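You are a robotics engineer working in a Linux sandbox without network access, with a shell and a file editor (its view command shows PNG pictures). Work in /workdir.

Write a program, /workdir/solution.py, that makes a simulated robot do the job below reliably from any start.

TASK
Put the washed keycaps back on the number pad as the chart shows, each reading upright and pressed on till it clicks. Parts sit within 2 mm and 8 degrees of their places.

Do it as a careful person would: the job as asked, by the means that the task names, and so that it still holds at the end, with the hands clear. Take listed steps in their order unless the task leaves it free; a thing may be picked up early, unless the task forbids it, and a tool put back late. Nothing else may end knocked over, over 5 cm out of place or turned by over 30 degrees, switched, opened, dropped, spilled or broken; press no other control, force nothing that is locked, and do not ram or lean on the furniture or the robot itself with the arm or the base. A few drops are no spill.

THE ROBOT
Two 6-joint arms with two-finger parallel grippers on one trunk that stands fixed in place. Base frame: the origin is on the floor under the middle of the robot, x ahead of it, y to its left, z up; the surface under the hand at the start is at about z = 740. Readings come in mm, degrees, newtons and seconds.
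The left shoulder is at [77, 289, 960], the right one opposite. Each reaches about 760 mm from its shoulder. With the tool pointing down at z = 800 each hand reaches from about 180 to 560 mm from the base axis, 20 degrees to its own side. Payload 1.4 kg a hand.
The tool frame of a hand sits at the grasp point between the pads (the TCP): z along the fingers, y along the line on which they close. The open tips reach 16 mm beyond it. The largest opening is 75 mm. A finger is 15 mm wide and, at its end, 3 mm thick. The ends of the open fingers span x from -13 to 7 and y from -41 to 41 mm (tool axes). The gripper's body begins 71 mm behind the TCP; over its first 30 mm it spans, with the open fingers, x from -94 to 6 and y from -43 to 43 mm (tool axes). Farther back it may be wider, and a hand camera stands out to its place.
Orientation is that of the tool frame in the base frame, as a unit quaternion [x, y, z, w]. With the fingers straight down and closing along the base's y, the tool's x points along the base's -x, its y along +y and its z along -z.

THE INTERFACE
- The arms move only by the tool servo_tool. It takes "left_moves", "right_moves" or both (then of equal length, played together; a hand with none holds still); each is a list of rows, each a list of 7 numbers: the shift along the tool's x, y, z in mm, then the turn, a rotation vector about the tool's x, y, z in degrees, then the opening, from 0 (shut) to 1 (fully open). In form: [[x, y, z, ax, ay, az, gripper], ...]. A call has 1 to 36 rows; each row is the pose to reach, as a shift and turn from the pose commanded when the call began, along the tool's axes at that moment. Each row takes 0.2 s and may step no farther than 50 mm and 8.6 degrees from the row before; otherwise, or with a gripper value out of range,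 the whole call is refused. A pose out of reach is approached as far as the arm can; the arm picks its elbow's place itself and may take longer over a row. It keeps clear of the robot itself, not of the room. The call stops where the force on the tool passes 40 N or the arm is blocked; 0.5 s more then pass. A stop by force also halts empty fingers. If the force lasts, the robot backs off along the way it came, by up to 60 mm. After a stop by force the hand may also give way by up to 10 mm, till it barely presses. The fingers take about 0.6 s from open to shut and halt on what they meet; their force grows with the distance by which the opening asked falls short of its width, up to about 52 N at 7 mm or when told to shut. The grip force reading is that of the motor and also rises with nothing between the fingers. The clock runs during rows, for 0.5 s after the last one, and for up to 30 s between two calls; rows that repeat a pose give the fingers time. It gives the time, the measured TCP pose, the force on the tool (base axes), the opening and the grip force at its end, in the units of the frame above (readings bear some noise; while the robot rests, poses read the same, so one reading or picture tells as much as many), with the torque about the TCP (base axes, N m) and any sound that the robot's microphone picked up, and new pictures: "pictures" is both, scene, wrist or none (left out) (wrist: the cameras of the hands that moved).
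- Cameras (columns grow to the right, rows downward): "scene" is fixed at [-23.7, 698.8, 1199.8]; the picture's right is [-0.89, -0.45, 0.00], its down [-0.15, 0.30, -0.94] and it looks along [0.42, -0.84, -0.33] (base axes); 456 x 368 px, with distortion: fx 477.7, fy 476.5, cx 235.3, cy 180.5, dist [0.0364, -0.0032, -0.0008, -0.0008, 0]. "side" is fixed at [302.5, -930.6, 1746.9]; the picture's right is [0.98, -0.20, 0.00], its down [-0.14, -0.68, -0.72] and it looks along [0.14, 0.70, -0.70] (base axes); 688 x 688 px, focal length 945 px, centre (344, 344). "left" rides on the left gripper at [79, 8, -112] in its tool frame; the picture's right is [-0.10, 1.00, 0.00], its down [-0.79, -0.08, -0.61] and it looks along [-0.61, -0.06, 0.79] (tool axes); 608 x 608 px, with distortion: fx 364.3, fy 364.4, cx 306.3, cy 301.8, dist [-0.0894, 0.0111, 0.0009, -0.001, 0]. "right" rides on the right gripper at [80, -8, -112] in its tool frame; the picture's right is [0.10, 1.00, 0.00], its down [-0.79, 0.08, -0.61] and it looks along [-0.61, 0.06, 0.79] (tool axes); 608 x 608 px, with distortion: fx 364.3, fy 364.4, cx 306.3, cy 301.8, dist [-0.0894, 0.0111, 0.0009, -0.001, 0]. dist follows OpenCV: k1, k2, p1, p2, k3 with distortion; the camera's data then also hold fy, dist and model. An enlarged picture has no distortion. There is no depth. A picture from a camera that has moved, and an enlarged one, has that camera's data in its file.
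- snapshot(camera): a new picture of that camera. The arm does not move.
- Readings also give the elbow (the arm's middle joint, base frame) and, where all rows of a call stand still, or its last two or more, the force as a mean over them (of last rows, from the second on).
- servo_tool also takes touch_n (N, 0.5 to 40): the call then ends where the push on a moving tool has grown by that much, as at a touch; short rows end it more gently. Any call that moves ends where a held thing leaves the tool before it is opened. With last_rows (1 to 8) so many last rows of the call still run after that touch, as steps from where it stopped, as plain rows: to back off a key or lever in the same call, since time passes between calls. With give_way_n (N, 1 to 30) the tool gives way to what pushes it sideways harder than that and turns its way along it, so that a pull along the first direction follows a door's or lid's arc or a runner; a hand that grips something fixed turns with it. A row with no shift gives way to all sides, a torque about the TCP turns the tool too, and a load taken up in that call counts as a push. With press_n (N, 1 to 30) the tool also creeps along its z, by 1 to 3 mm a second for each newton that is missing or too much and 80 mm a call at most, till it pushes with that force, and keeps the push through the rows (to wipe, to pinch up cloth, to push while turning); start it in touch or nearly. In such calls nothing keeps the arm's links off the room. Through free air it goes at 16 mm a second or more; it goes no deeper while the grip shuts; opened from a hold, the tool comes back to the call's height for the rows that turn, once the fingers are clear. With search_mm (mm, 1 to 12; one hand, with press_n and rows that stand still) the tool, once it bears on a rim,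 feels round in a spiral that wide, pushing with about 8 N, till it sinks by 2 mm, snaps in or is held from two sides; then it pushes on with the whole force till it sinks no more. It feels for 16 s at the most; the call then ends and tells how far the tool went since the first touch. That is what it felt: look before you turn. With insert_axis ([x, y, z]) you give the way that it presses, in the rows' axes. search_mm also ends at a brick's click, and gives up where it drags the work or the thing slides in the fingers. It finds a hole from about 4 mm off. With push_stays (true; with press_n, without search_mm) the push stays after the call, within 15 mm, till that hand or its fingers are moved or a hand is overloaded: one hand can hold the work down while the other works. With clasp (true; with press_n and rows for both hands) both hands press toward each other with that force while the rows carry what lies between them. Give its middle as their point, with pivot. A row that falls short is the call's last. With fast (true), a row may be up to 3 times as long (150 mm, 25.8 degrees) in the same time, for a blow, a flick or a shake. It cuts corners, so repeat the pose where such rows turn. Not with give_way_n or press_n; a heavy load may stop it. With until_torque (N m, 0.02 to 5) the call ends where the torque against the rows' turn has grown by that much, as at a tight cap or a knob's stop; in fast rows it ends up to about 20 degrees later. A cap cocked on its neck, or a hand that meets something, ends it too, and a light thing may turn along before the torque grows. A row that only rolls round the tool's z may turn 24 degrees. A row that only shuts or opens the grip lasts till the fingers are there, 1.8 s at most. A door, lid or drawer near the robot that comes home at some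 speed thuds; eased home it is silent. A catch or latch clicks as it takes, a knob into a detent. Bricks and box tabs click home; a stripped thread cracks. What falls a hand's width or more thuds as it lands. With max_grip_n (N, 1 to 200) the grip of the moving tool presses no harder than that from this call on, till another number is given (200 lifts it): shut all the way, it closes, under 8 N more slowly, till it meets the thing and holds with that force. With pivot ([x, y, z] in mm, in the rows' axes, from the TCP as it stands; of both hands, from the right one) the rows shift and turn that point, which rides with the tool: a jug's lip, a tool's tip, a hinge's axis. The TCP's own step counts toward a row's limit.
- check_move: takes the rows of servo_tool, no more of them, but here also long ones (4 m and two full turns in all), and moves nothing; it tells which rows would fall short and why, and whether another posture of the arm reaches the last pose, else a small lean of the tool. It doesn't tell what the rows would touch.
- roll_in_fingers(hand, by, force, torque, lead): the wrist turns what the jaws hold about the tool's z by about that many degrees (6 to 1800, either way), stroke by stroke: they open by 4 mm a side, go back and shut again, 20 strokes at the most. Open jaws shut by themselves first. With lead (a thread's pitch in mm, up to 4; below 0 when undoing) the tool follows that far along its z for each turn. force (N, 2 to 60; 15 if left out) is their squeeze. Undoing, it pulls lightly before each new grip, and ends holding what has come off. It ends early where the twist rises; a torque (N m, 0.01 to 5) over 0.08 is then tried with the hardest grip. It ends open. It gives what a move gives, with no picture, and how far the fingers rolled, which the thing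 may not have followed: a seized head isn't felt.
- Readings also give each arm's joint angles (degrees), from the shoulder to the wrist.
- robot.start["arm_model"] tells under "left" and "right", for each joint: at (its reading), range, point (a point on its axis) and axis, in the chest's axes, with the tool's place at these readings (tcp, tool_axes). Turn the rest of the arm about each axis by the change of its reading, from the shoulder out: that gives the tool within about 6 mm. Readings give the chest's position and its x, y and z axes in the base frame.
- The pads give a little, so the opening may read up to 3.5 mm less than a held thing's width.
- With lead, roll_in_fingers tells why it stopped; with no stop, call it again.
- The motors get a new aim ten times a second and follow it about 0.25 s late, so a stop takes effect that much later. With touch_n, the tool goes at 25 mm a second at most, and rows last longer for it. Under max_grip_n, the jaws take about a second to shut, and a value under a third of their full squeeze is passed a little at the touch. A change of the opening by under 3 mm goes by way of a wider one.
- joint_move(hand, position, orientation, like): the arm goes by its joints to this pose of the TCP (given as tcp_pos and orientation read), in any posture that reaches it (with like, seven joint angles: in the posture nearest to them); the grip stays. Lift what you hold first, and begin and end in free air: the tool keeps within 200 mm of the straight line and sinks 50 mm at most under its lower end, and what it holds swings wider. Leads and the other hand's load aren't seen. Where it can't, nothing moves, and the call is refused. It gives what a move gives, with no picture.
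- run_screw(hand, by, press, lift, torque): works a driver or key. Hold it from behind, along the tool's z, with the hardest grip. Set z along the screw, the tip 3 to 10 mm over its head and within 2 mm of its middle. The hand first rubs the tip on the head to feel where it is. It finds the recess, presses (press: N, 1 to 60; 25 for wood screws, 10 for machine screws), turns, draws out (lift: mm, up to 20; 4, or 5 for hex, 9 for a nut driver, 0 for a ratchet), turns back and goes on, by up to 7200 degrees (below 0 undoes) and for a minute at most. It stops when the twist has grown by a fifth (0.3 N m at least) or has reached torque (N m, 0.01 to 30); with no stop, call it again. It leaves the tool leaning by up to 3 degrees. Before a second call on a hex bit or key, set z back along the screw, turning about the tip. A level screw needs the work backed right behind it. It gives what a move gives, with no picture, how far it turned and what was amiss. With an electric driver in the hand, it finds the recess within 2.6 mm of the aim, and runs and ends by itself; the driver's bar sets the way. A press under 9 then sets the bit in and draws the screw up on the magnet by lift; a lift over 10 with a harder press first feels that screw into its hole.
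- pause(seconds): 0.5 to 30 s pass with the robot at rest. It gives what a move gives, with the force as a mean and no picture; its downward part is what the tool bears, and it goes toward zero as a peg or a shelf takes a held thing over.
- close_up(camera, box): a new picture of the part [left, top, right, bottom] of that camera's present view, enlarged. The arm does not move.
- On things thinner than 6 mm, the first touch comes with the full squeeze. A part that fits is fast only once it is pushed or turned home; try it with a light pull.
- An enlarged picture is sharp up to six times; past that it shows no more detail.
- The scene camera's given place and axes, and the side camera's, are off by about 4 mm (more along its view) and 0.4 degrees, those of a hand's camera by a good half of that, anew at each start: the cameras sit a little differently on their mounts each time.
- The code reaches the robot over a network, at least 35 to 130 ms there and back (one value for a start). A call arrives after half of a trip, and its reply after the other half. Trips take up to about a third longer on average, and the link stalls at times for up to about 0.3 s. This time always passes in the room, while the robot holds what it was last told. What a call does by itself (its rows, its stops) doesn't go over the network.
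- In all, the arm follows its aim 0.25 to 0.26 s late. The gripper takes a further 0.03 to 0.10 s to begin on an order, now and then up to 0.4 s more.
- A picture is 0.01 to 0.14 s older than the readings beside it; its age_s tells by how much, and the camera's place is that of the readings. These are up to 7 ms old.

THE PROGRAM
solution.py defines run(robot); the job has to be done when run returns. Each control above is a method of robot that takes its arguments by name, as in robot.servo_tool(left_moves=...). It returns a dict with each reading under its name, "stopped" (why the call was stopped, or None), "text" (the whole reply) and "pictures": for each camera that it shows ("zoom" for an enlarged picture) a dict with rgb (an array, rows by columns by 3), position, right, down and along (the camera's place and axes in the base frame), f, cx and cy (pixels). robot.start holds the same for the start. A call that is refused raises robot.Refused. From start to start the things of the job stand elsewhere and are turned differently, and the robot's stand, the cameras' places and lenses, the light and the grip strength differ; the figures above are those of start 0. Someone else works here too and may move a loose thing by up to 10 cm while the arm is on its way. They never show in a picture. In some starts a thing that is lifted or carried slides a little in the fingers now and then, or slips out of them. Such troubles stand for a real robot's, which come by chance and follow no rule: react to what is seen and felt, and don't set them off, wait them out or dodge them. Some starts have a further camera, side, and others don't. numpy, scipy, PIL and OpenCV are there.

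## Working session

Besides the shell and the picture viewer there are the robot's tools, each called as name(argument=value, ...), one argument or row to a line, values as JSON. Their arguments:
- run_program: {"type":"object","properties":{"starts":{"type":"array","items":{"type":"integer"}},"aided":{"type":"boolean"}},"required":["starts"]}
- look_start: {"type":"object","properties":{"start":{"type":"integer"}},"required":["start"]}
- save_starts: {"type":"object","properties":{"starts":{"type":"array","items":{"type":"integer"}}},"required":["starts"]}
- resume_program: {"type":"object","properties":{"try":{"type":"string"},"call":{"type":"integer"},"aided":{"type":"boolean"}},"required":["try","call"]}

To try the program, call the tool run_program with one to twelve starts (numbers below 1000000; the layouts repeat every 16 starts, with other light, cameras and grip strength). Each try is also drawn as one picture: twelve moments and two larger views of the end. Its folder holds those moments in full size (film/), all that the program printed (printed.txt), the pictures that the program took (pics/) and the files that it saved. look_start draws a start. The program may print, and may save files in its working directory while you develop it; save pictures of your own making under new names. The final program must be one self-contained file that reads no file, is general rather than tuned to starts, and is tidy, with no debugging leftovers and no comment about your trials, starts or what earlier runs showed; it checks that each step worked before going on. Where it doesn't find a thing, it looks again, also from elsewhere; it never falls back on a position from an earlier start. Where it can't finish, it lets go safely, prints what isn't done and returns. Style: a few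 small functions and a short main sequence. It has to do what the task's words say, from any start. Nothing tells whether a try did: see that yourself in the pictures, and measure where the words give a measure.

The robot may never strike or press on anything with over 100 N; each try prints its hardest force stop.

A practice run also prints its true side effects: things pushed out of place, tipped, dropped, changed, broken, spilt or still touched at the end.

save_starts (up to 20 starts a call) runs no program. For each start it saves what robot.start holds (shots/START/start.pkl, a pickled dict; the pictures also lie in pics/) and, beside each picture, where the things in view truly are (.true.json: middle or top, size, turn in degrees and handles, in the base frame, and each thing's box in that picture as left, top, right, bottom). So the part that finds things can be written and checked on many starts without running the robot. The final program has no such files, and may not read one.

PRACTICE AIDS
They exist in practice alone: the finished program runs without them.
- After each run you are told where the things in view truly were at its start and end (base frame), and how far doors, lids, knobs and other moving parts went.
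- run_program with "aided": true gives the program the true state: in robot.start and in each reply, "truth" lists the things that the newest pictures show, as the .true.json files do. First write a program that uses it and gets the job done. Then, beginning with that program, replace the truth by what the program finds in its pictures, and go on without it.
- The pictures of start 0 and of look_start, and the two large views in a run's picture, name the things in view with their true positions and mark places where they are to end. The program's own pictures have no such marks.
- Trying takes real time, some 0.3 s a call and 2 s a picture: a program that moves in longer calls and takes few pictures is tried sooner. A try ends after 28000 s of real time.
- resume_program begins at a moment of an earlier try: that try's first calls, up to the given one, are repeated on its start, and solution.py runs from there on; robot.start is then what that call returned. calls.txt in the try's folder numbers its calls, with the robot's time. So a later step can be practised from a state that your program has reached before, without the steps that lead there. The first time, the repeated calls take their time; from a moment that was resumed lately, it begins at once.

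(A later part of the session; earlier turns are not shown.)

View /workdir/v/sides0.png

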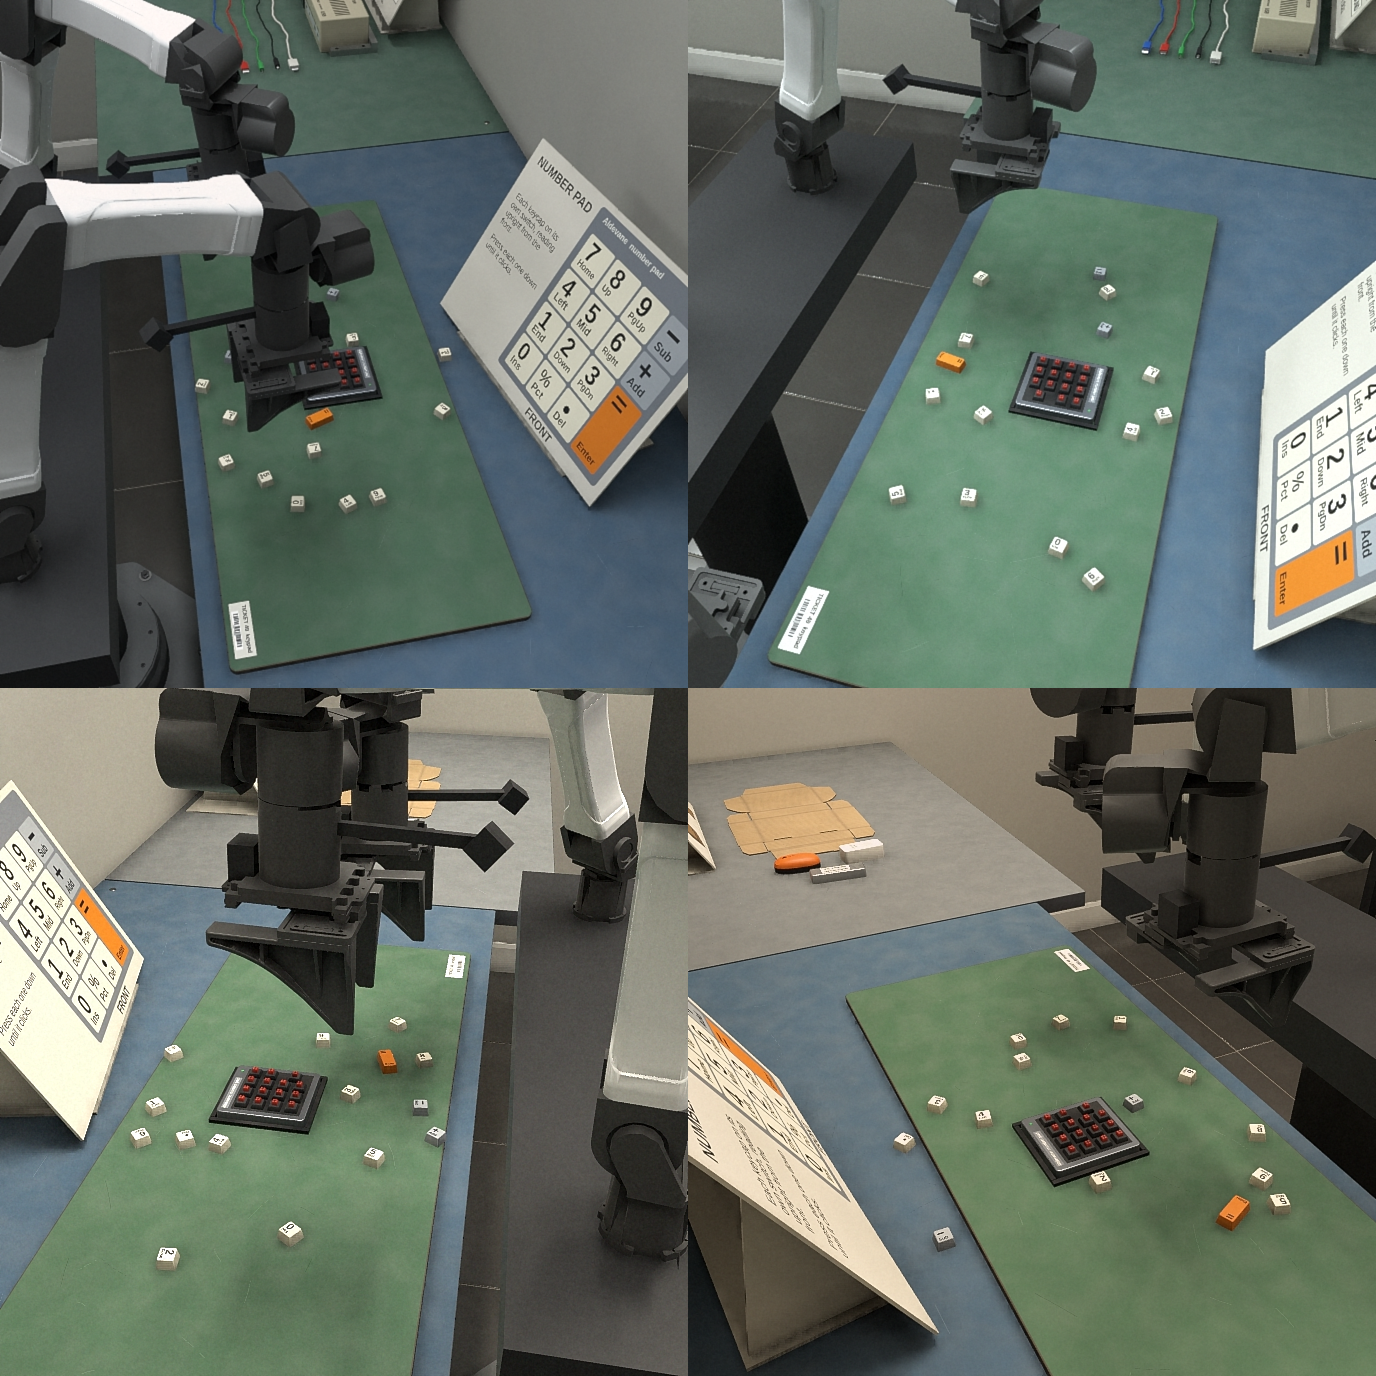

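View /workdir/v/sides1.png

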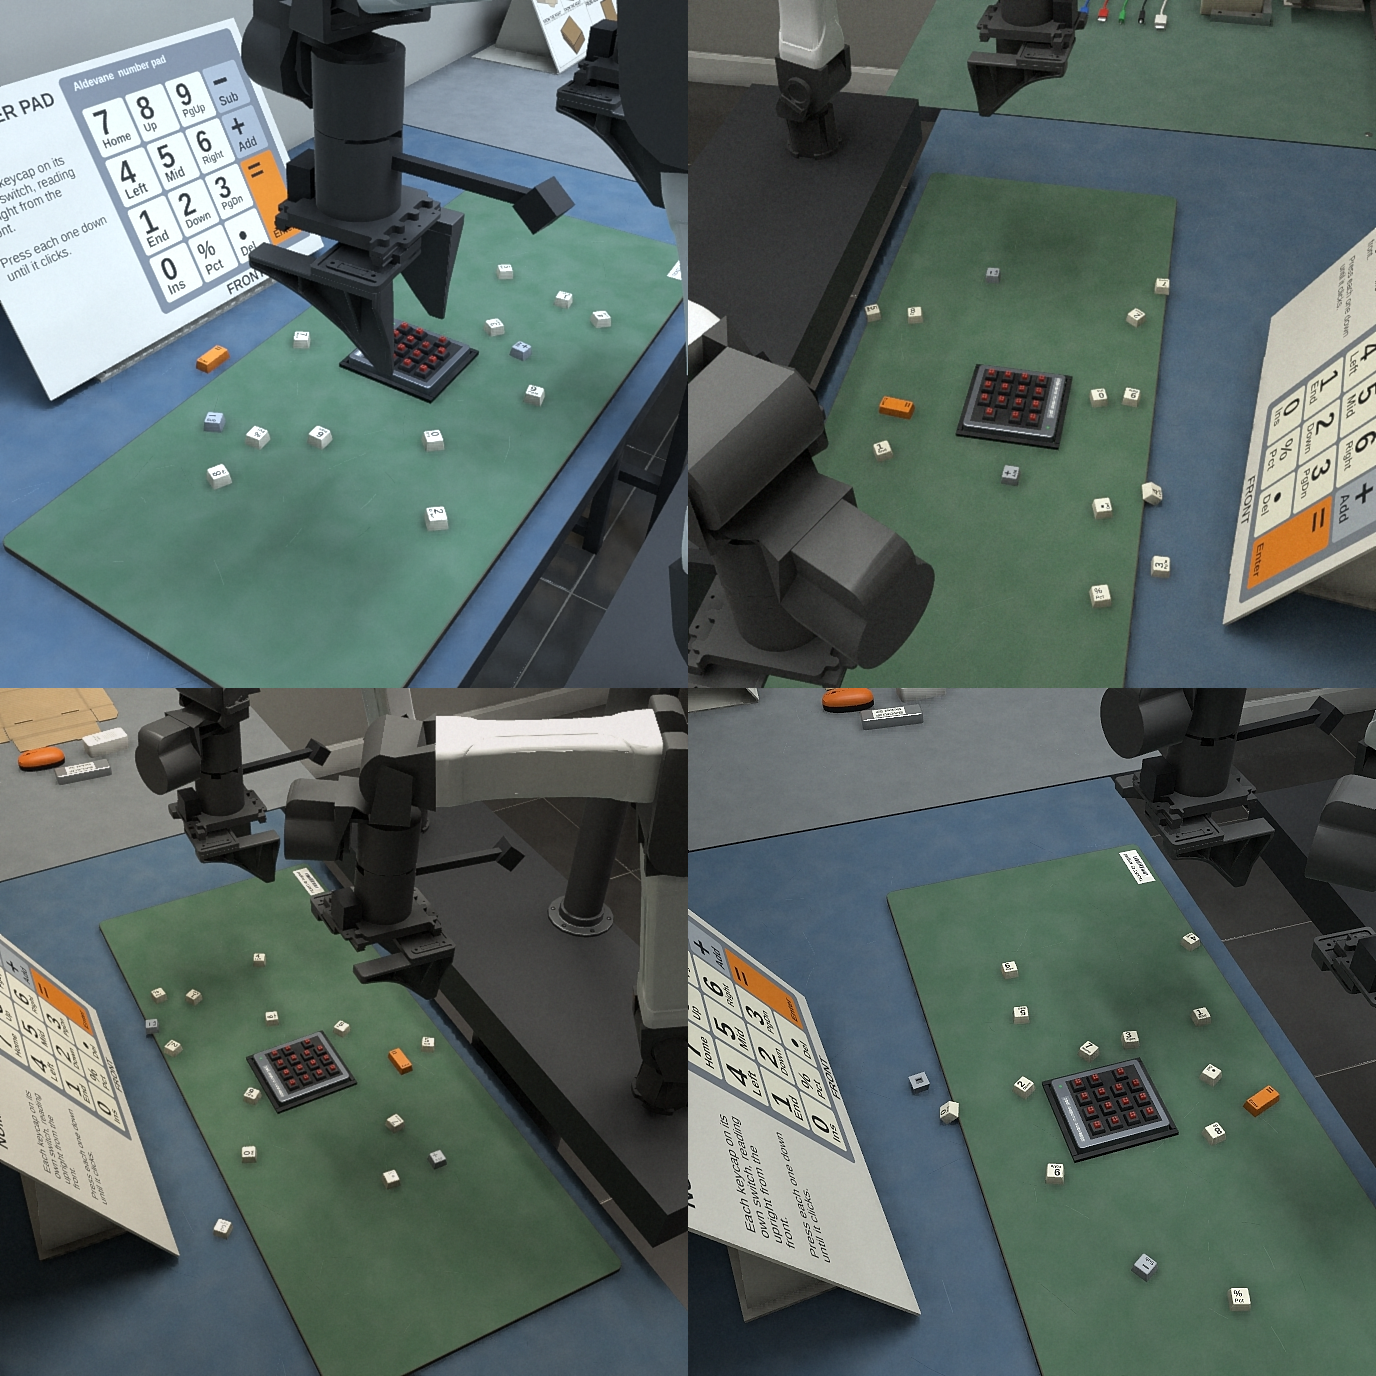

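View /workdir/v/sides2.png

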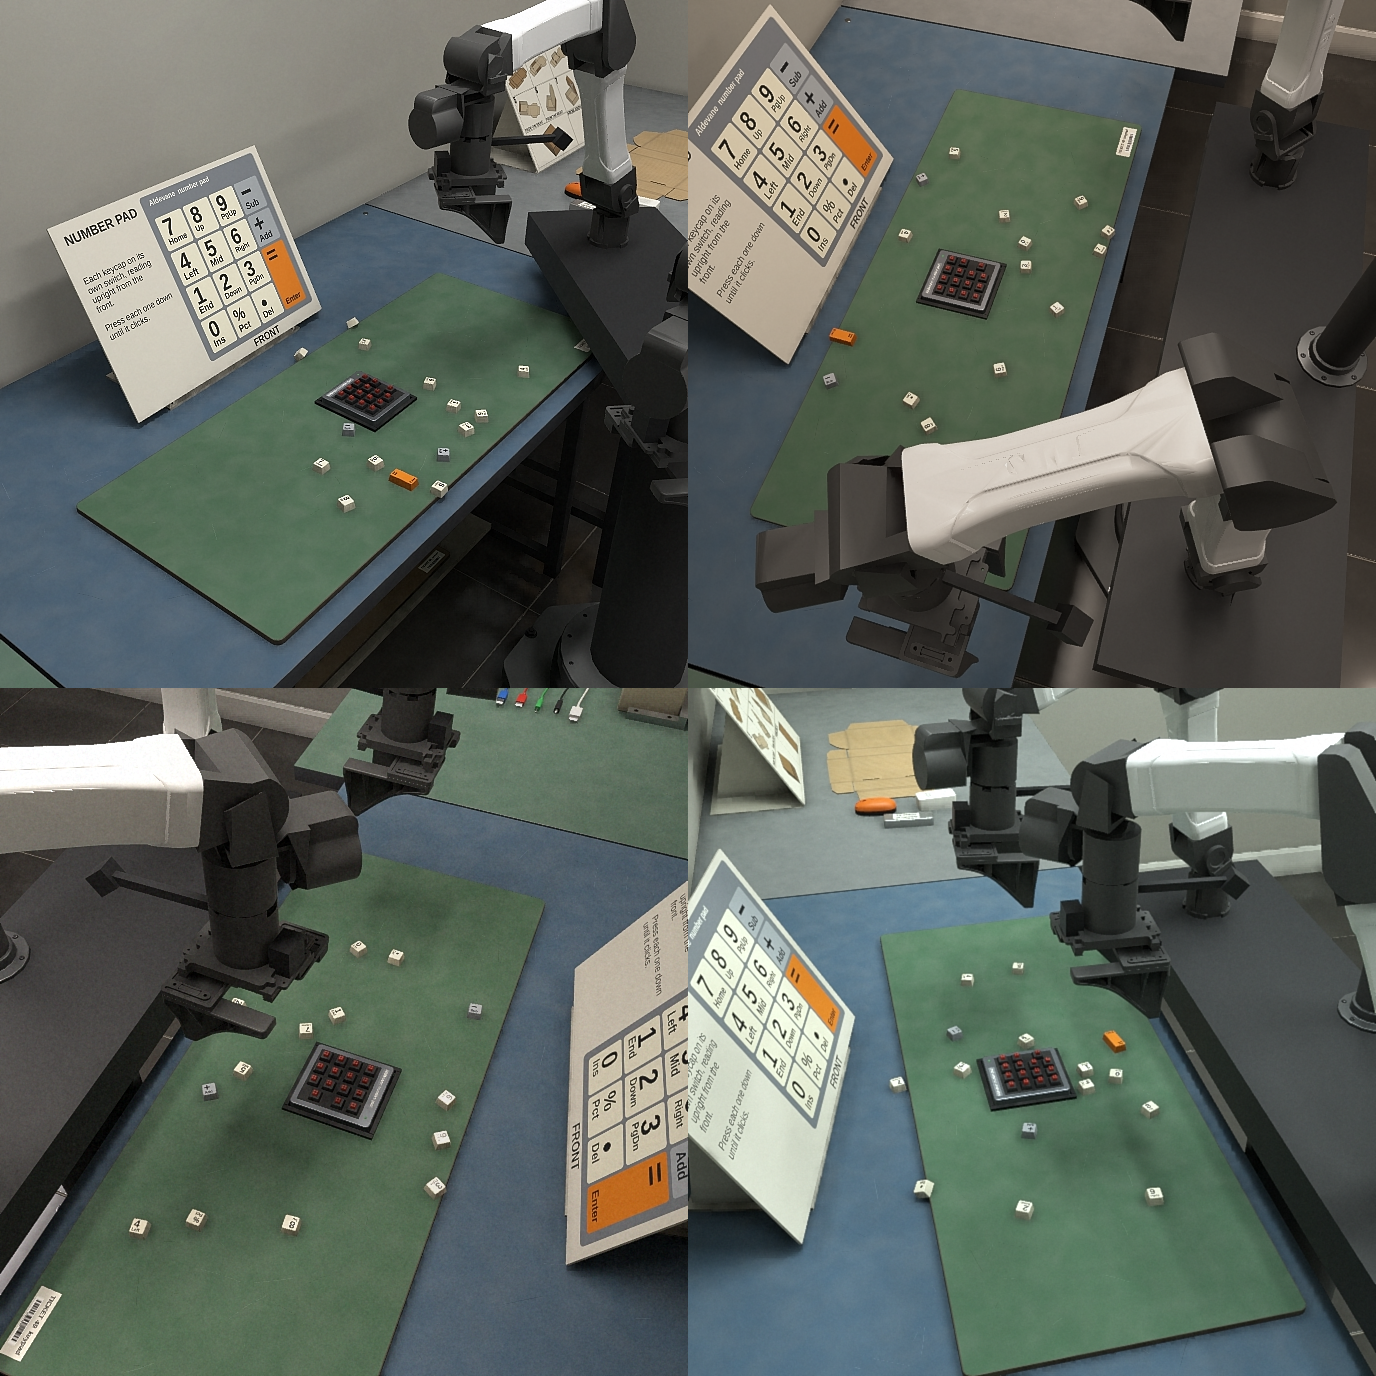

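View /workdir/v/sides3.png

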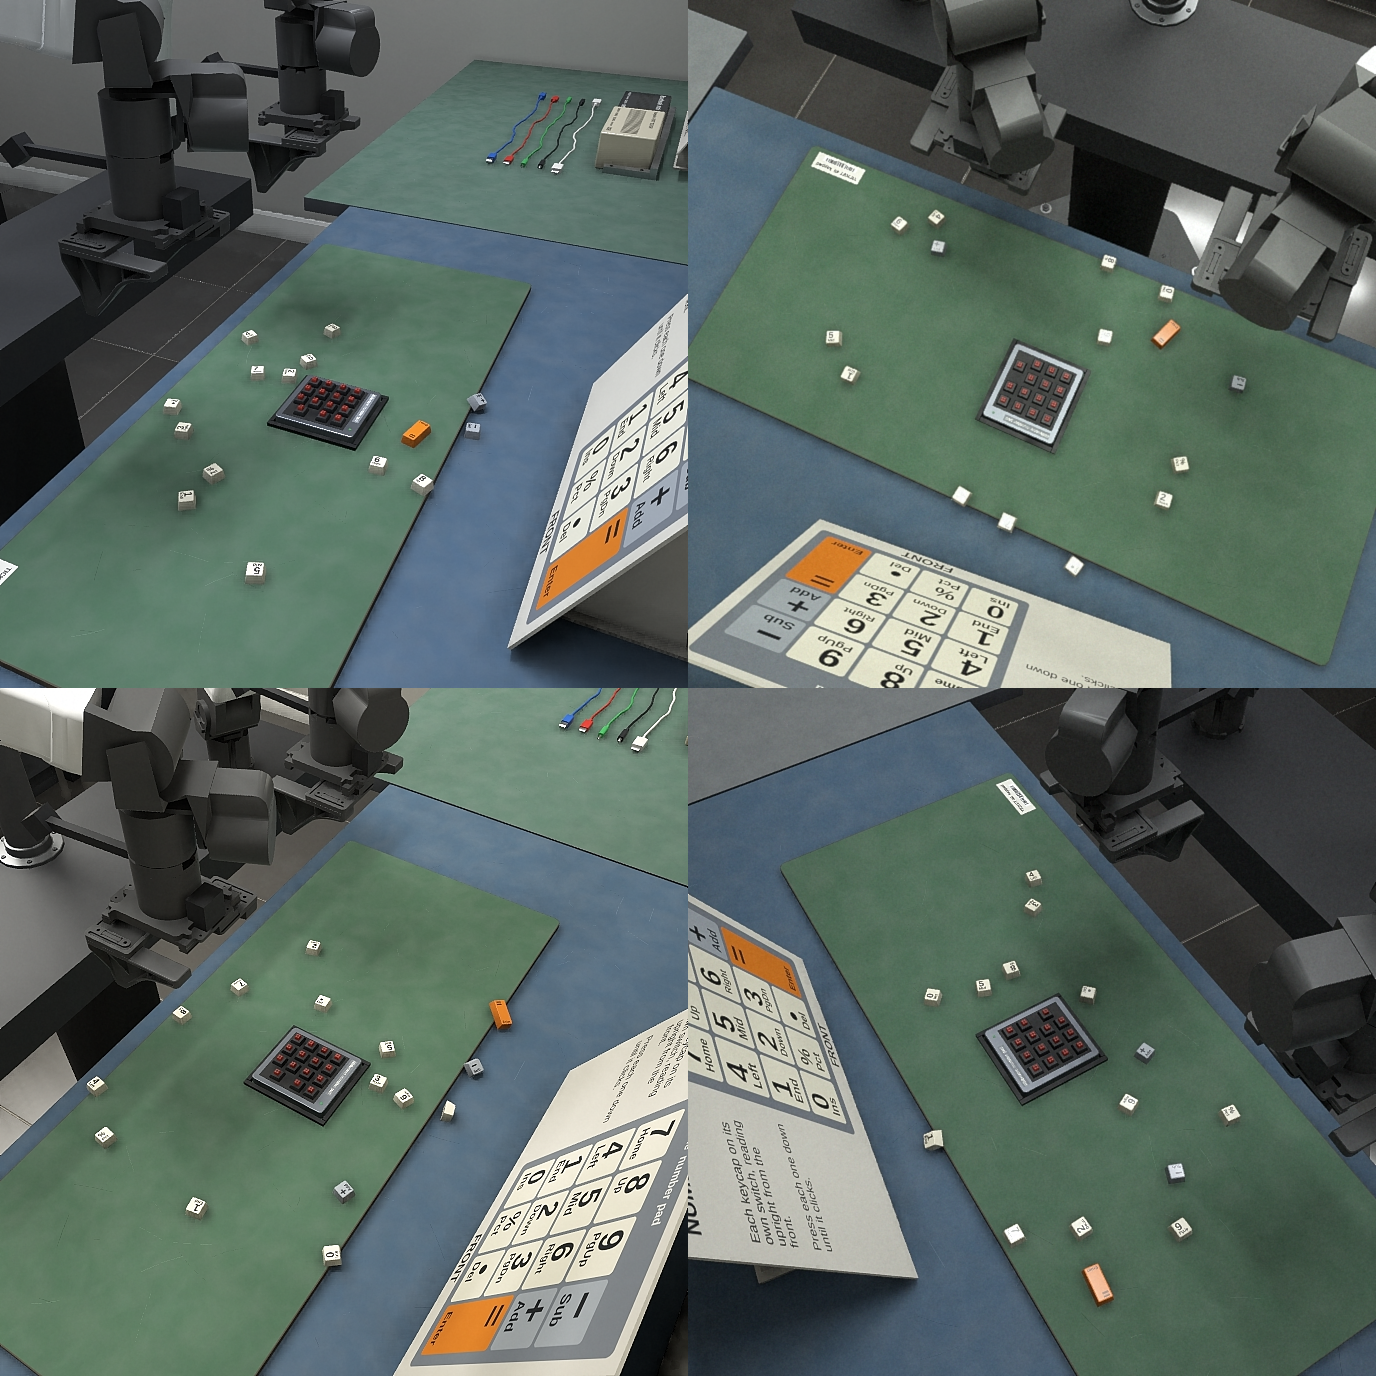

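save_starts(
  starts=[16,23,24,30,39,1007,50014,999991],
)

```text
shots/16: start.pkl, pics/000_scene.true.json, pics/000_right.true.json, pics/000_left.true.json, pics/000_side.true.json
shots/23: start.pkl, pics/000_scene.true.json, pics/000_right.true.json, pics/000_left.true.json, pics/000_side.true.json
shots/24: start.pkl, pics/000_scene.true.json, pics/000_right.true.json, pics/000_left.true.json, pics/000_side.true.json
shots/30: start.pkl, pics/000_scene.true.json, pics/000_right.true.json, pics/000_left.true.json, pics/000_side.true.json
shots/39: start.pkl, pics/000_scene.true.json, pics/000_right.true.json, pics/000_left.true.json, pics/000_side.true.json
shots/1007: start.pkl, pics/000_scene.true.json, pics/000_right.true.json, pics/000_left.true.json, pics/000_side.true.json
shots/50014: start.pkl, pics/000_scene.true.json, pics/000_right.true.json, pics/000_left.true.json, pics/000_side.true.json
shots/999991: start.pkl, pics/000_scene.true.json, pics/000_right.true.json, pics/000_left.true.json, pics/000_side.true.json
```

look_start(
  start=8,
)

```text
time: 0.0
left_tcp_pos: [254.0, 471.6, 967.2]
left_orientation: [-0.002, 1.0, 0.004, 0.001]
left_contact_force: [0.6, 0.7, -1.0]
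left_moment: [0.0, 0.0, 0.05]
left_width: 75.0
left_grasp_force: 0.1
left_joint angles: [-35.6, 4.4, 0.0, 103.0, 72.3, 90.4, -35.4]
left_elbow: [93.0, 322.8, 1223.0]
right_tcp_pos: [314.1, -114.9, 986.9]
right_orientation: [-0.001, 1.0, 0.001, 0.001]
right_contact_force: [0.6, 0.2, 0.7]
right_moment: [0.0, 0.04, -0.01]
right_width: 75.0
right_grasp_force: 0.0
right_joint angles: [31.9, 17.3, 0.0, 83.0, 79.6, 90.0, 31.7]
right_elbow: [144.0, -248.0, 1212.0]
chest position: [0.2, 0.1, 960.0]
chest axes: [[1.0, -0.0002, 0.0], [0.0002, 1.0, 0.0], [0.0, 0.0, 1.0]]
pictures: runs/003_start8/pics/000_scene.png, runs/003_start8/pics/000_right.png, runs/003_start8/pics/000_left.png, runs/003_start8/pics/000_side.png
```

```bash
cd /workdir; python3 -c "
import pickle,json,glob,numpy as np,cv2
for s in [16,23,24,30,39,1007,50014,999991]:
    d=pickle.load(open(f'shots/{s}/start.pkl','rb'))
    th={}
    for f in glob.glob(f'shots/{s}/pics/*.true.json'):
        for t in json.load(open(f))['things']: th[t['name']]=t
    print('==',s,s%16,d['left_tcp_pos'],d['right_tcp_pos'],list(d['pictures']), d['pictures']['left']['f'], d['pictures']['left']['dist'])
    print('; '.join(f\"{n.replace(' keycap','')} {[int(x) for x in t['centre']]} {t['yaw']:.0f} t{t['tilt']}\" for n,t in th.items() if t['tilt'] or 'seven' in n or 'pad' in n))
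ims=[]
for s in [7,8,9,13]:
    d=pickle.load(open(f'shots/{s}/start.pkl','rb'))
    ims.append(np.vstack([d['pictures']['left']['rgb'][:450],d['pictures']['right']['rgb'][:450]]))
cv2.imwrite('v/a.png',np.hstack(ims[:3])[...,::-1])
"
```

```text
== 16 0 [271.7, 444.8, 963.5] [310.5, -123.2, 967.3] ['scene', 'right', 'left', 'side'] 364.3 [-0.0894  0.0111  0.0009 -0.001   0.    ]
seven [423, -130, 753] -178 t0
== 23 7 [273.1, 19.4, 966.7] [323.6, -227.0, 1029.8] ['scene', 'right', 'left', 'side'] 364.3 [-0.0894  0.0111  0.0009 -0.001   0.    ]
seven [473, -177, 753] 121 t0; plus [660, -196, 745] -174 t180; zero [640, -146, 750] -105 t44
== 24 8 [340.2, 199.3, 967.3] [319.1, -98.7, 967.2] ['scene', 'right', 'left', 'side'] 364.3 [-0.0894  0.0111  0.0009 -0.001   0.    ]
seven [596, 129, 753] 135 t0; two [604, -160, 750] -114 t46; point [510, -248, 752] -179 t39; number pad [515, -21, 759] -135 t0
== 30 14 [316.1, 106.5, 966.8] [310.5, -125.3, 967.0] ['scene', 'right', 'left', 'side'] 364.3 [-0.0894  0.0111  0.0009 -0.001   0.    ]
seven [276, 18, 753] -103 t0; nine [597, -8, 748] -163 t99; minus [594, 66, 749] 61 t31; enter [585, 159, 753] 50 t22
== 39 7 [272.7, 29.1, 966.6] [297.5, -260.0, 966.9] ['scene', 'right', 'left', 'side'] 364.3 [-0.0894  0.0111  0.0009 -0.001   0.    ]
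seven [473, -177, 753] 121 t0; plus [660, -196, 745] -174 t180; zero [640, -146, 750] -105 t44
== 1007 15 [246.1, 479.1, 965.9] [265.7, -66.2, 1016.6] ['scene', 'right', 'left', 'side'] 364.3 [-0.0894  0.0111  0.0009 -0.001   0.    ]
seven [616, 124, 753] 88 t0; one [638, -11, 751] 69 t42
== 50014 14 [304.1, 138.1, 966.9] [288.8, -168.1, 1002.2] ['scene', 'right', 'left', 'side'] 364.3 [-0.0894  0.0111  0.0009 -0.001   0.    ]
seven [276, 18, 753] -103 t0; nine [597, -9, 748] -163 t99; minus [594, 66, 749] 61 t31; enter [585, 159, 753] 50 t22
== 999991 7 [273.6, 17.3, 967.0] [320.8, -230.4, 1018.6] ['scene', 'right', 'left', 'side'] 364.3 [-0.0894  0.0111  0.0009 -0.001   0.    ]
seven [473, -177, 753] 121 t0; plus [660, -195, 745] -174 t180; zero [640, -146, 750] -105 t44
```

View /workdir/v/a.png

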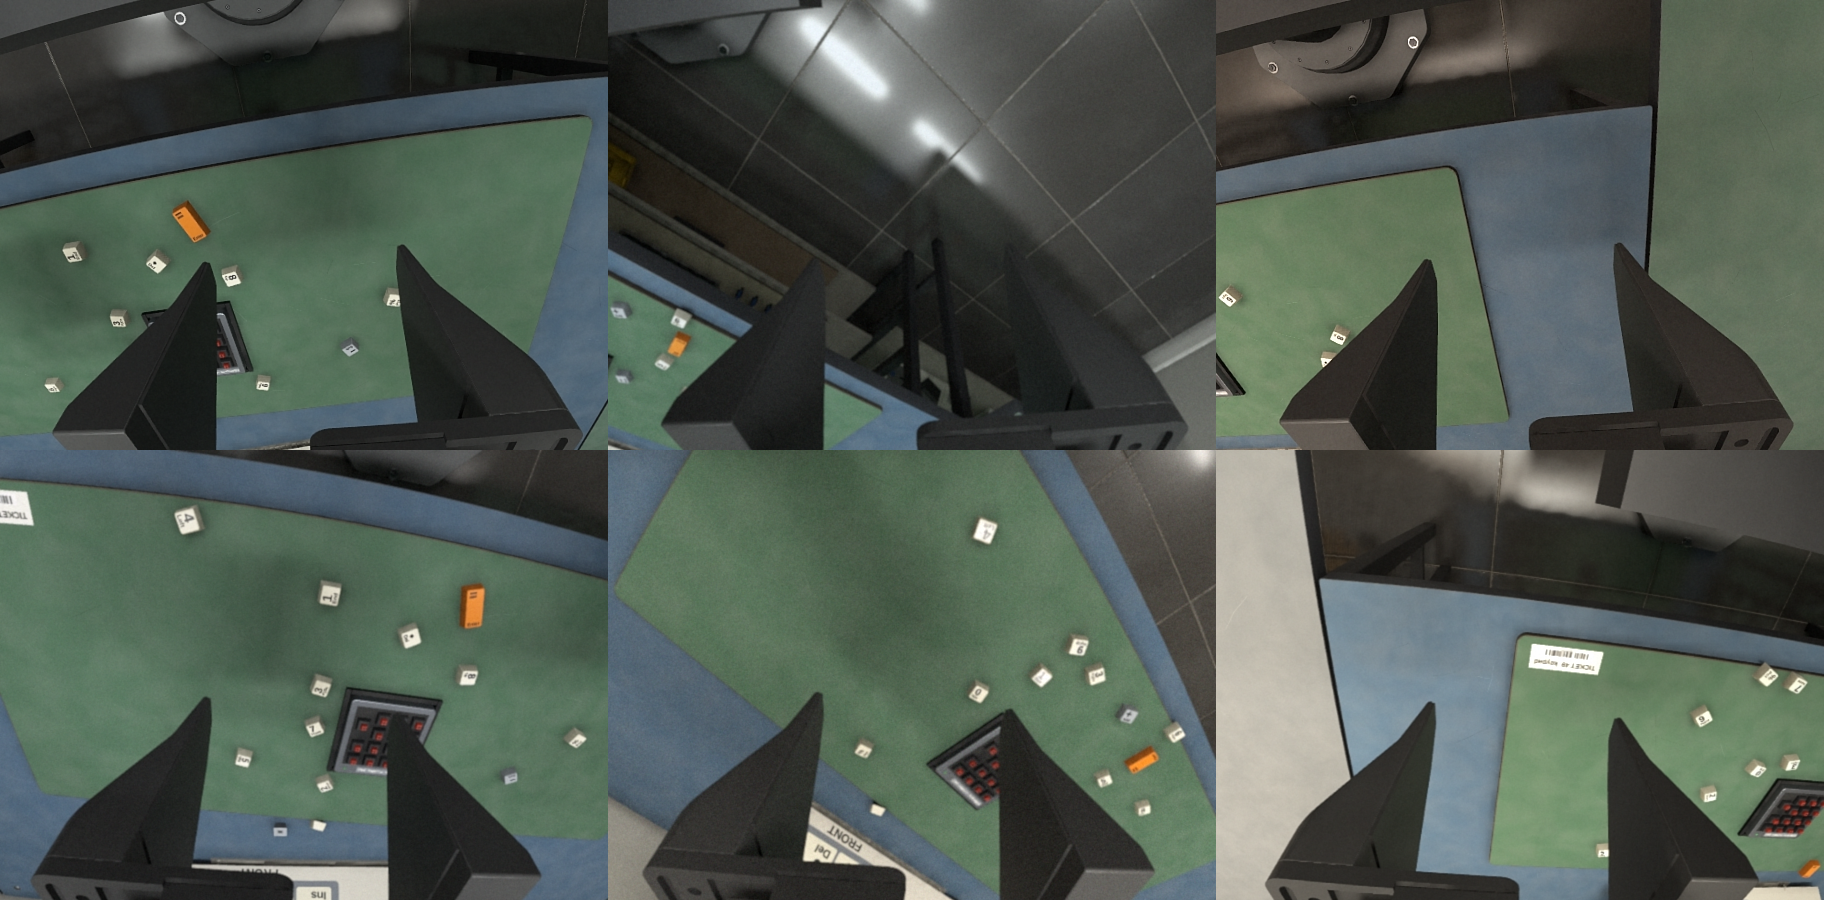

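```bash
cd /workdir; mkdir -p dev; cat > dev/base.py <<'EOF'
import numpy as np, pickle, time
from scipy.spatial.transform import Rotation as Rot
def pose(p,R):
    T=np.eye(4);T[:3,:3]=R;T[:3,3]=p;return T
def read(r,h): return pose(r[h+'_tcp_pos'],Rot.from_quat(r[h+'_orientation']).as_matrix())
DOWN=np.diag([-1.,1,-1])
def tool(p,yaw=0,pitch=0):
    return pose(p,Rot.from_euler('ZY',[yaw,-pitch],degrees=True).as_matrix()@DOWN)
def vec(T): return np.r_[T[:3,3],Rot.from_matrix(T[:3,:3]).as_rotvec(degrees=True)]
np.set_printoptions(precision=2,suppress=True,linewidth=200)
LOG=[]
class Arm:
    def __init__(s,robot,h):
        s.robot=robot;s.h=h;s.r=robot.start;s.cmd=read(s.r,h);s.g=s.r[h+'_width']/75
    def rows(s,Ts,**kw):
        rows=[list(map(float,vec(np.linalg.inv(s.cmd)@T)))+[float(min(1,max(0,s.g)))] for T in Ts]
        s.r=s.robot.servo_tool(**{s.h+'_moves':rows},**kw)
        s.cmd=Ts[-1].copy()
        if s.r['stopped']: print('STOP',s.r['stopped'])
        return s.r
    def go(s,T,g=None,step=30,hold=0,**kw):
        if g is not None: s.g=g/75
        v=vec(np.linalg.inv(s.cmd)@T)
        n=int(max(1,np.ceil(np.linalg.norm(v[:3])/step),np.ceil(np.linalg.norm(v[3:])/7)))
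        Ts=[s.cmd@pose(v[:3]*k/n,Rot.from_rotvec(v[3:]*k/n,degrees=True).as_matrix()) for k in range(1,n+1)]+[T]*hold
        for i in range(0,len(Ts),36): s.rows(Ts[i:i+36],**kw)
        return s.r
    def now(s): return read(s.r,s.h)
    def err(s):
        T=s.now();return np.r_[T[:3,3]-s.cmd[:3,3],Rot.from_matrix(T[:3,:3]@s.cmd[:3,:3].T).as_rotvec(degrees=True)]
    def pic(s,name,box=None,cam=None):
        cam=cam or s.h
        r=s.robot.snapshot(camera=cam) if box is None else s.robot.close_up(camera=cam,box=[int(b) for b in box])
        p=list(r['pictures'].values())[0]
        LOG.append(dict(name=name,pic=p,box=box,hand=s.h,cmd=s.cmd.copy(),r={k:v for k,v in s.r.items() if k!='pictures'},truth=r.get('truth'),text=r['text']))
        return r
def save(n='log.pkl'): pickle.dump(LOG,open(n,'wb'))
def proj(p,X):
    d=np.asarray(X,float)-p['position'];z=d@p['along'];return np.array([p['cx']+p['f']*(d@p['right'])/z,p['cy']+p['f']*(d@p['down'])/z])
def boxat(c,w): return [c[0]-w/2,c[1]-w/2,c[0]+w/2,c[1]+w/2]
EOF
cat > dev/e1.py <<'EOF'
def run(robot):
    a=Arm(robot,'right'); l=Arm(robot,'left')
    print(robot.start.get('truth'))
    t=time.time()
    a.go(tool([330,-200,950]));print(a.err(),time.time()-t)
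    for p,yaw,pitch in [([379,0,900],0,0),([379,0,830],0,0),([420,0,830],0,-15),([379,0,820],0,20),([379,0,830],90,0),([379,0,820],45,20)]:
        t=time.time()
        r=a.go(tool(p,yaw,pitch),hold=2);print(p,yaw,pitch,a.err(),r['right_contact_force'],r['right_joint angles'],time.time()-t)
        t=time.time()
        r=a.pic('pad');print('pic',time.time()-t)
        c=proj(r['pictures']['right'],[379,0,765])
        r=a.pic('padz',boxat(c,200 if p[2]>850 else 280));print('pic',time.time()-t)
    print(r['text']); print({k:v for k,v in r['pictures']['zoom'].items() if k!='rgb'},r['pictures']['zoom']['rgb'].shape, list(r))
    print(a.r['text'])
    a.pic('stem',boxat(c,100))
    s=robot.start['pictures']['side']
    a.go(tool([330,-100,830]),hold=2)
    a.pic('finger',boxat(proj(s,a.now()[:3,3]),115),'side')
    a.go(tool([252,-89,800],33),hold=2)
    r=a.pic('cap')
    c=proj(r['pictures']['right'],[252,-89,755])
    a.pic('capz',boxat(c,100))
    for g in (40,20,0):
        a.go(tool([300,-150,850]),g=g,hold=4);print(a.r['right_width'])
        a.pic('tips',boxat([304,280],150))
    save()
EOF
cat dev/base.py dev/e1.py > solution.py
```

```text
(no output)
```

run_program(
  starts=[5],
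  aided=true,
)

```text
start 5: the program ran to its end; ended at 27 s after 31 calls; force stops 0; side effects: none; picture: runs/004_start5/film.png
truly, at the start (base frame, mm): seven keycap middle [525.0, 223.0, 753.0], turned -178.0 degrees; eight keycap middle [232.0, 119.0, 753.0], turned 18.0 degrees; nine keycap middle [505.0, 32.0, 753.0], turned 174.0 degrees; minus keycap middle [311.0, 207.0, 753.0], turned 93.0 degrees; four keycap middle [539.0, -92.0, 750.0], turned 99.0 degrees; five keycap middle [180.0, 114.0, 753.0], turned -61.0 degrees; six keycap middle [244.0, -226.0, 753.0], turned -118.0 degrees; plus keycap middle [392.0, -97.0, 753.0], turned 89.0 degrees; one keycap middle [252.0, -89.0, 753.0], turned 33.0 degrees; two keycap middle [498.0, 161.0, 753.0], turned 145.0 degrees; three keycap middle [555.0, -173.0, 745.0], turned 93.0 degrees; enter keycap middle [250.0, -28.0, 753.0], turned -95.0 degrees; zero keycap middle [469.0, 25.0, 753.0], turned -161.0 degrees; percent keycap middle [501.0, -219.0, 753.0], turned 19.0 degrees; point keycap middle [491.0, -121.0, 753.0], turned 108.0 degrees; number pad middle [379.0, 0.0, 759.0], turned -90.0 degrees
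truly, at the end (base frame, mm): seven keycap middle [525.0, 223.0, 753.0], turned -178.0 degrees; eight keycap middle [232.0, 119.0, 753.0], turned 18.0 degrees; nine keycap middle [505.0, 32.0, 753.0], turned 174.0 degrees; minus keycap middle [311.0, 207.0, 753.0], turned 93.0 degrees; four keycap middle [539.0, -92.0, 750.0], turned 99.0 degrees; five keycap middle [180.0, 114.0, 753.0], turned -61.0 degrees; six keycap middle [244.0, -226.0, 753.0], turned -118.0 degrees; plus keycap middle [392.0, -97.0, 753.0], turned 89.0 degrees; one keycap middle [252.0, -89.0, 753.0], turned 33.0 degrees; two keycap middle [498.0, 161.0, 753.0], turned 145.0 degrees; three keycap middle [555.0, -173.0, 745.0], turned 93.0 degrees; enter keycap middle [250.0, -28.0, 753.0], turned -95.0 degrees; zero keycap middle [469.0, 25.0, 753.0], turned -161.0 degrees; percent keycap middle [501.0, -219.0, 753.0], turned 19.0 degrees; point keycap middle [491.0, -121.0, 753.0], turned 108.0 degrees; green work board middle [354.0, 0.0, 746.0], turned -90.0 degrees
r pad', 'centre': [379.0, 0.0, 759.0], 'size': [92.0, 100.0, 23.0], 'yaw': -90.0, 'tilt': 0, 'foot_top_z': [748.0, 771.0]}]
[-0.9  -0.1   1.3   0.11  0.23  0.11] 1.0986032485961914
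[379, 0, 900] 0 0 [-1.2   1.8   1.6   0.34  0.23  0.11] [-0.7, -0.3, 0.4] [39.7, 49.0, 0.0, 52.8, 78.2, 89.6, 39.6] 1.1955726146697998
pic 1.103271484375
pic 1.897280216217041
[379, 0, 830] 0 0 [ 1.1   2.2  -0.5   0.11  0.34 -0.11] [-1.0, 0.1, 0.4] [39.6, 51.7, 0.0, 64.3, 64.1, 89.7, 39.7] 0.7450108528137207
pic 0.9735589027404785
pic 1.6433634757995605
[420, 0, 830] 0 -15 [-13.8   -0.    -1.2    0.05  -6.05  -0.47] [-1.2, -0.6, 0.2] [35.8, 71.0, 0.0, 29.8, 86.5, 84.6, 35.8] 0.5853610038757324
pic 0.8184494972229004
pic 1.5727288722991943
[379, 0, 820] 0 20 [-13.5   -0.6   -5.1    0.45  -5.18   0.08] [1.5, 1.3, -0.8] [47.4, 33.1, 0.0, 100.8, 28.1, 108.0, 44.5] 0.9415626525878906
pic 0.9511861801147461
pic 1.7126102447509766
[379, 0, 830] 90 0 [-14.1   -0.    -4.3    0.16  -5.68  -0.32] [-0.4, -0.1, 0.2] [50.0, 44.7, 0.0, 78.2, 53.4, 94.2, -39.9] 1.697432279586792
pic 1.2465858459472656
pic 1.977792739868164
[379, 0, 820] 45 20 [-14.9   -0.    -5.1    0.13  -5.09   0.22] [0.8, -0.5, -0.9] [46.0, 31.2, 0.0, 104.5, 20.5, 93.6, -0.5] 1.1976945400238037
pic 1.2386574745178223
pic 2.0413284301757812
2.05 times; it has an f, cx and cy of its own
{'position': array([282.3, -85.9, 885.7]), 'right': array([-0.76,  0.64, -0.1 ]), 'down': array([0.24, 0.43, 0.87]), 'along': array([ 0.6 ,  0.64, -0.48]), 'f': 748.4, 'cx': 337.3, 'cy': 516.7, 'age_s': 0.125} (608, 608, 3) ['stopped', 'text', '2.05 times; it has an f, cx and cy of its own', 'truth', 'pictures']
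time: 16.4
left_tcp_pos: [313.7, 241.0, 1004.6]
left_orientation: [0.001, 1.0, 0.003, 0.0]
left_contact_force: [-0.2, 0.1, -0.7]
left_mean force: [-0.17, -0.15, 0.33]
left_moment: [0.0, -0.02, -0.01]
left_width: 75.0
left_grasp_force: 0.1
left_joint angles: [11.5, 7.1, 0.0, 91.4, 81.5, 90.4, 11.4]
left_elbow: [112.0, 289.9, 1221.9]
right_tcp_pos: [364.1, -0.0, 814.9]
right_orientation: [-0.381, 0.901, 0.051, 0.201]
right_contact_force: [0.8, -0.5, -0.9]
right_mean force: [0.75, 0.85, -0.12]
right_moment: [0.0, 0.02, 0.03]
right_width: 75.0
right_grasp_force: 0.1
right_joint angles: [46.0, 31.2, 0.0, 104.5, 20.5, 93.6, -0.5]
right_elbow: [169.0, -186.8, 1186.1]
right joints allow a turn about the tool's z of: [120.0, -120.0]
chest position: [-0.0, -0.1, 959.8]
chest axes: [[1.0, 0.0, 0.0], [0.0, 1.0, 0.0], [0.0, 0.0, 1.0]]
40.0
20.0
0.0
```

```bash
cd /workdir; ls runs/004_start5 runs/004_start5/pics; head -20 runs/004_start5/calls.txt | cut -c1-200; cat > dev/sheet.py <<'EOF'
import sys,pickle,cv2,numpy as np
def sheet(ims,out,cols=3,size=608):
    ims=[cv2.resize(i,(size,size),interpolation=cv2.INTER_AREA) for i in ims]
    while len(ims)%cols: ims.append(ims[0]*0)
    cv2.imwrite(out,np.vstack([np.hstack(ims[i:i+cols]) for i in range(0,len(ims),cols)])[...,::-1])
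if __name__=='__main__':
    L=pickle.load(open(sys.argv[1]+'/log.pkl','rb'))
    idx=eval(sys.argv[2]); ims=[]
    for i in idx:
        im=L[i]['pic']['rgb'].copy();cv2.putText(im,f"{i} {L[i]['name']}",(5,25),0,.8,(255,255,0),2);ims.append(im)
    sheet(ims,'/workdir/v/a.png',int(sys.argv[3]) if len(sys.argv)>3 else 3,int(sys.argv[4]) if len(sys.argv)>4 else 608)
EOF
python3 dev/sheet.py runs/004_start5 "[3,7,12,13,15,17]"
```

```text
runs/004_start5:
calls.txt
film
film.png
log.pkl
pics
printed.txt
solution.py

runs/004_start5/pics:
000_left.json
000_left.png
000_right.json
000_right.png
000_scene.json
000_scene.png
000_side.json
000_side.png
003_right.json
003_right.png
004_zoom.json
004_zoom.png
007_right.json
007_right.png
008_zoom.json
008_zoom.png
010_right.json
010_right.png
011_zoom.json
011_zoom.png
013_right.json
013_right.png
014_zoom.json
014_zoom.png
017_right.json
017_right.png
018_zoom.json
018_zoom.png
020_right.json
020_right.png
021_zoom.json
021_zoom.png
022_zoom.json
022_zoom.png
025_zoom.json
025_zoom.png
027_right.json
027_right.png
028_zoom.json
028_zoom.png
030_zoom.json
030_zoom.png
033_zoom.json
033_zoom.png
035_zoom.json
035_zoom.png
1 2.2 s servo_tool
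2 4.8 s servo_tool
3 4.8 s snapshot
4 4.9 s close_up
5 6.4 s servo_tool
6 6.5 s snapshot
7 6.5 s close_up
8 7.7 s servo_tool
9 7.7 s snapshot
10 7.8 s close_up
11 9.8 s servo_tool
12 9.9 s snapshot
13 10.0 s close_up
14 13.7 s servo_tool
15 13.8 s snapshot
16 13.8 s close_up
17 16.4 s servo_tool
18 16.4 s snapshot
19 16.5 s close_up
20 16.6 s close_up
```

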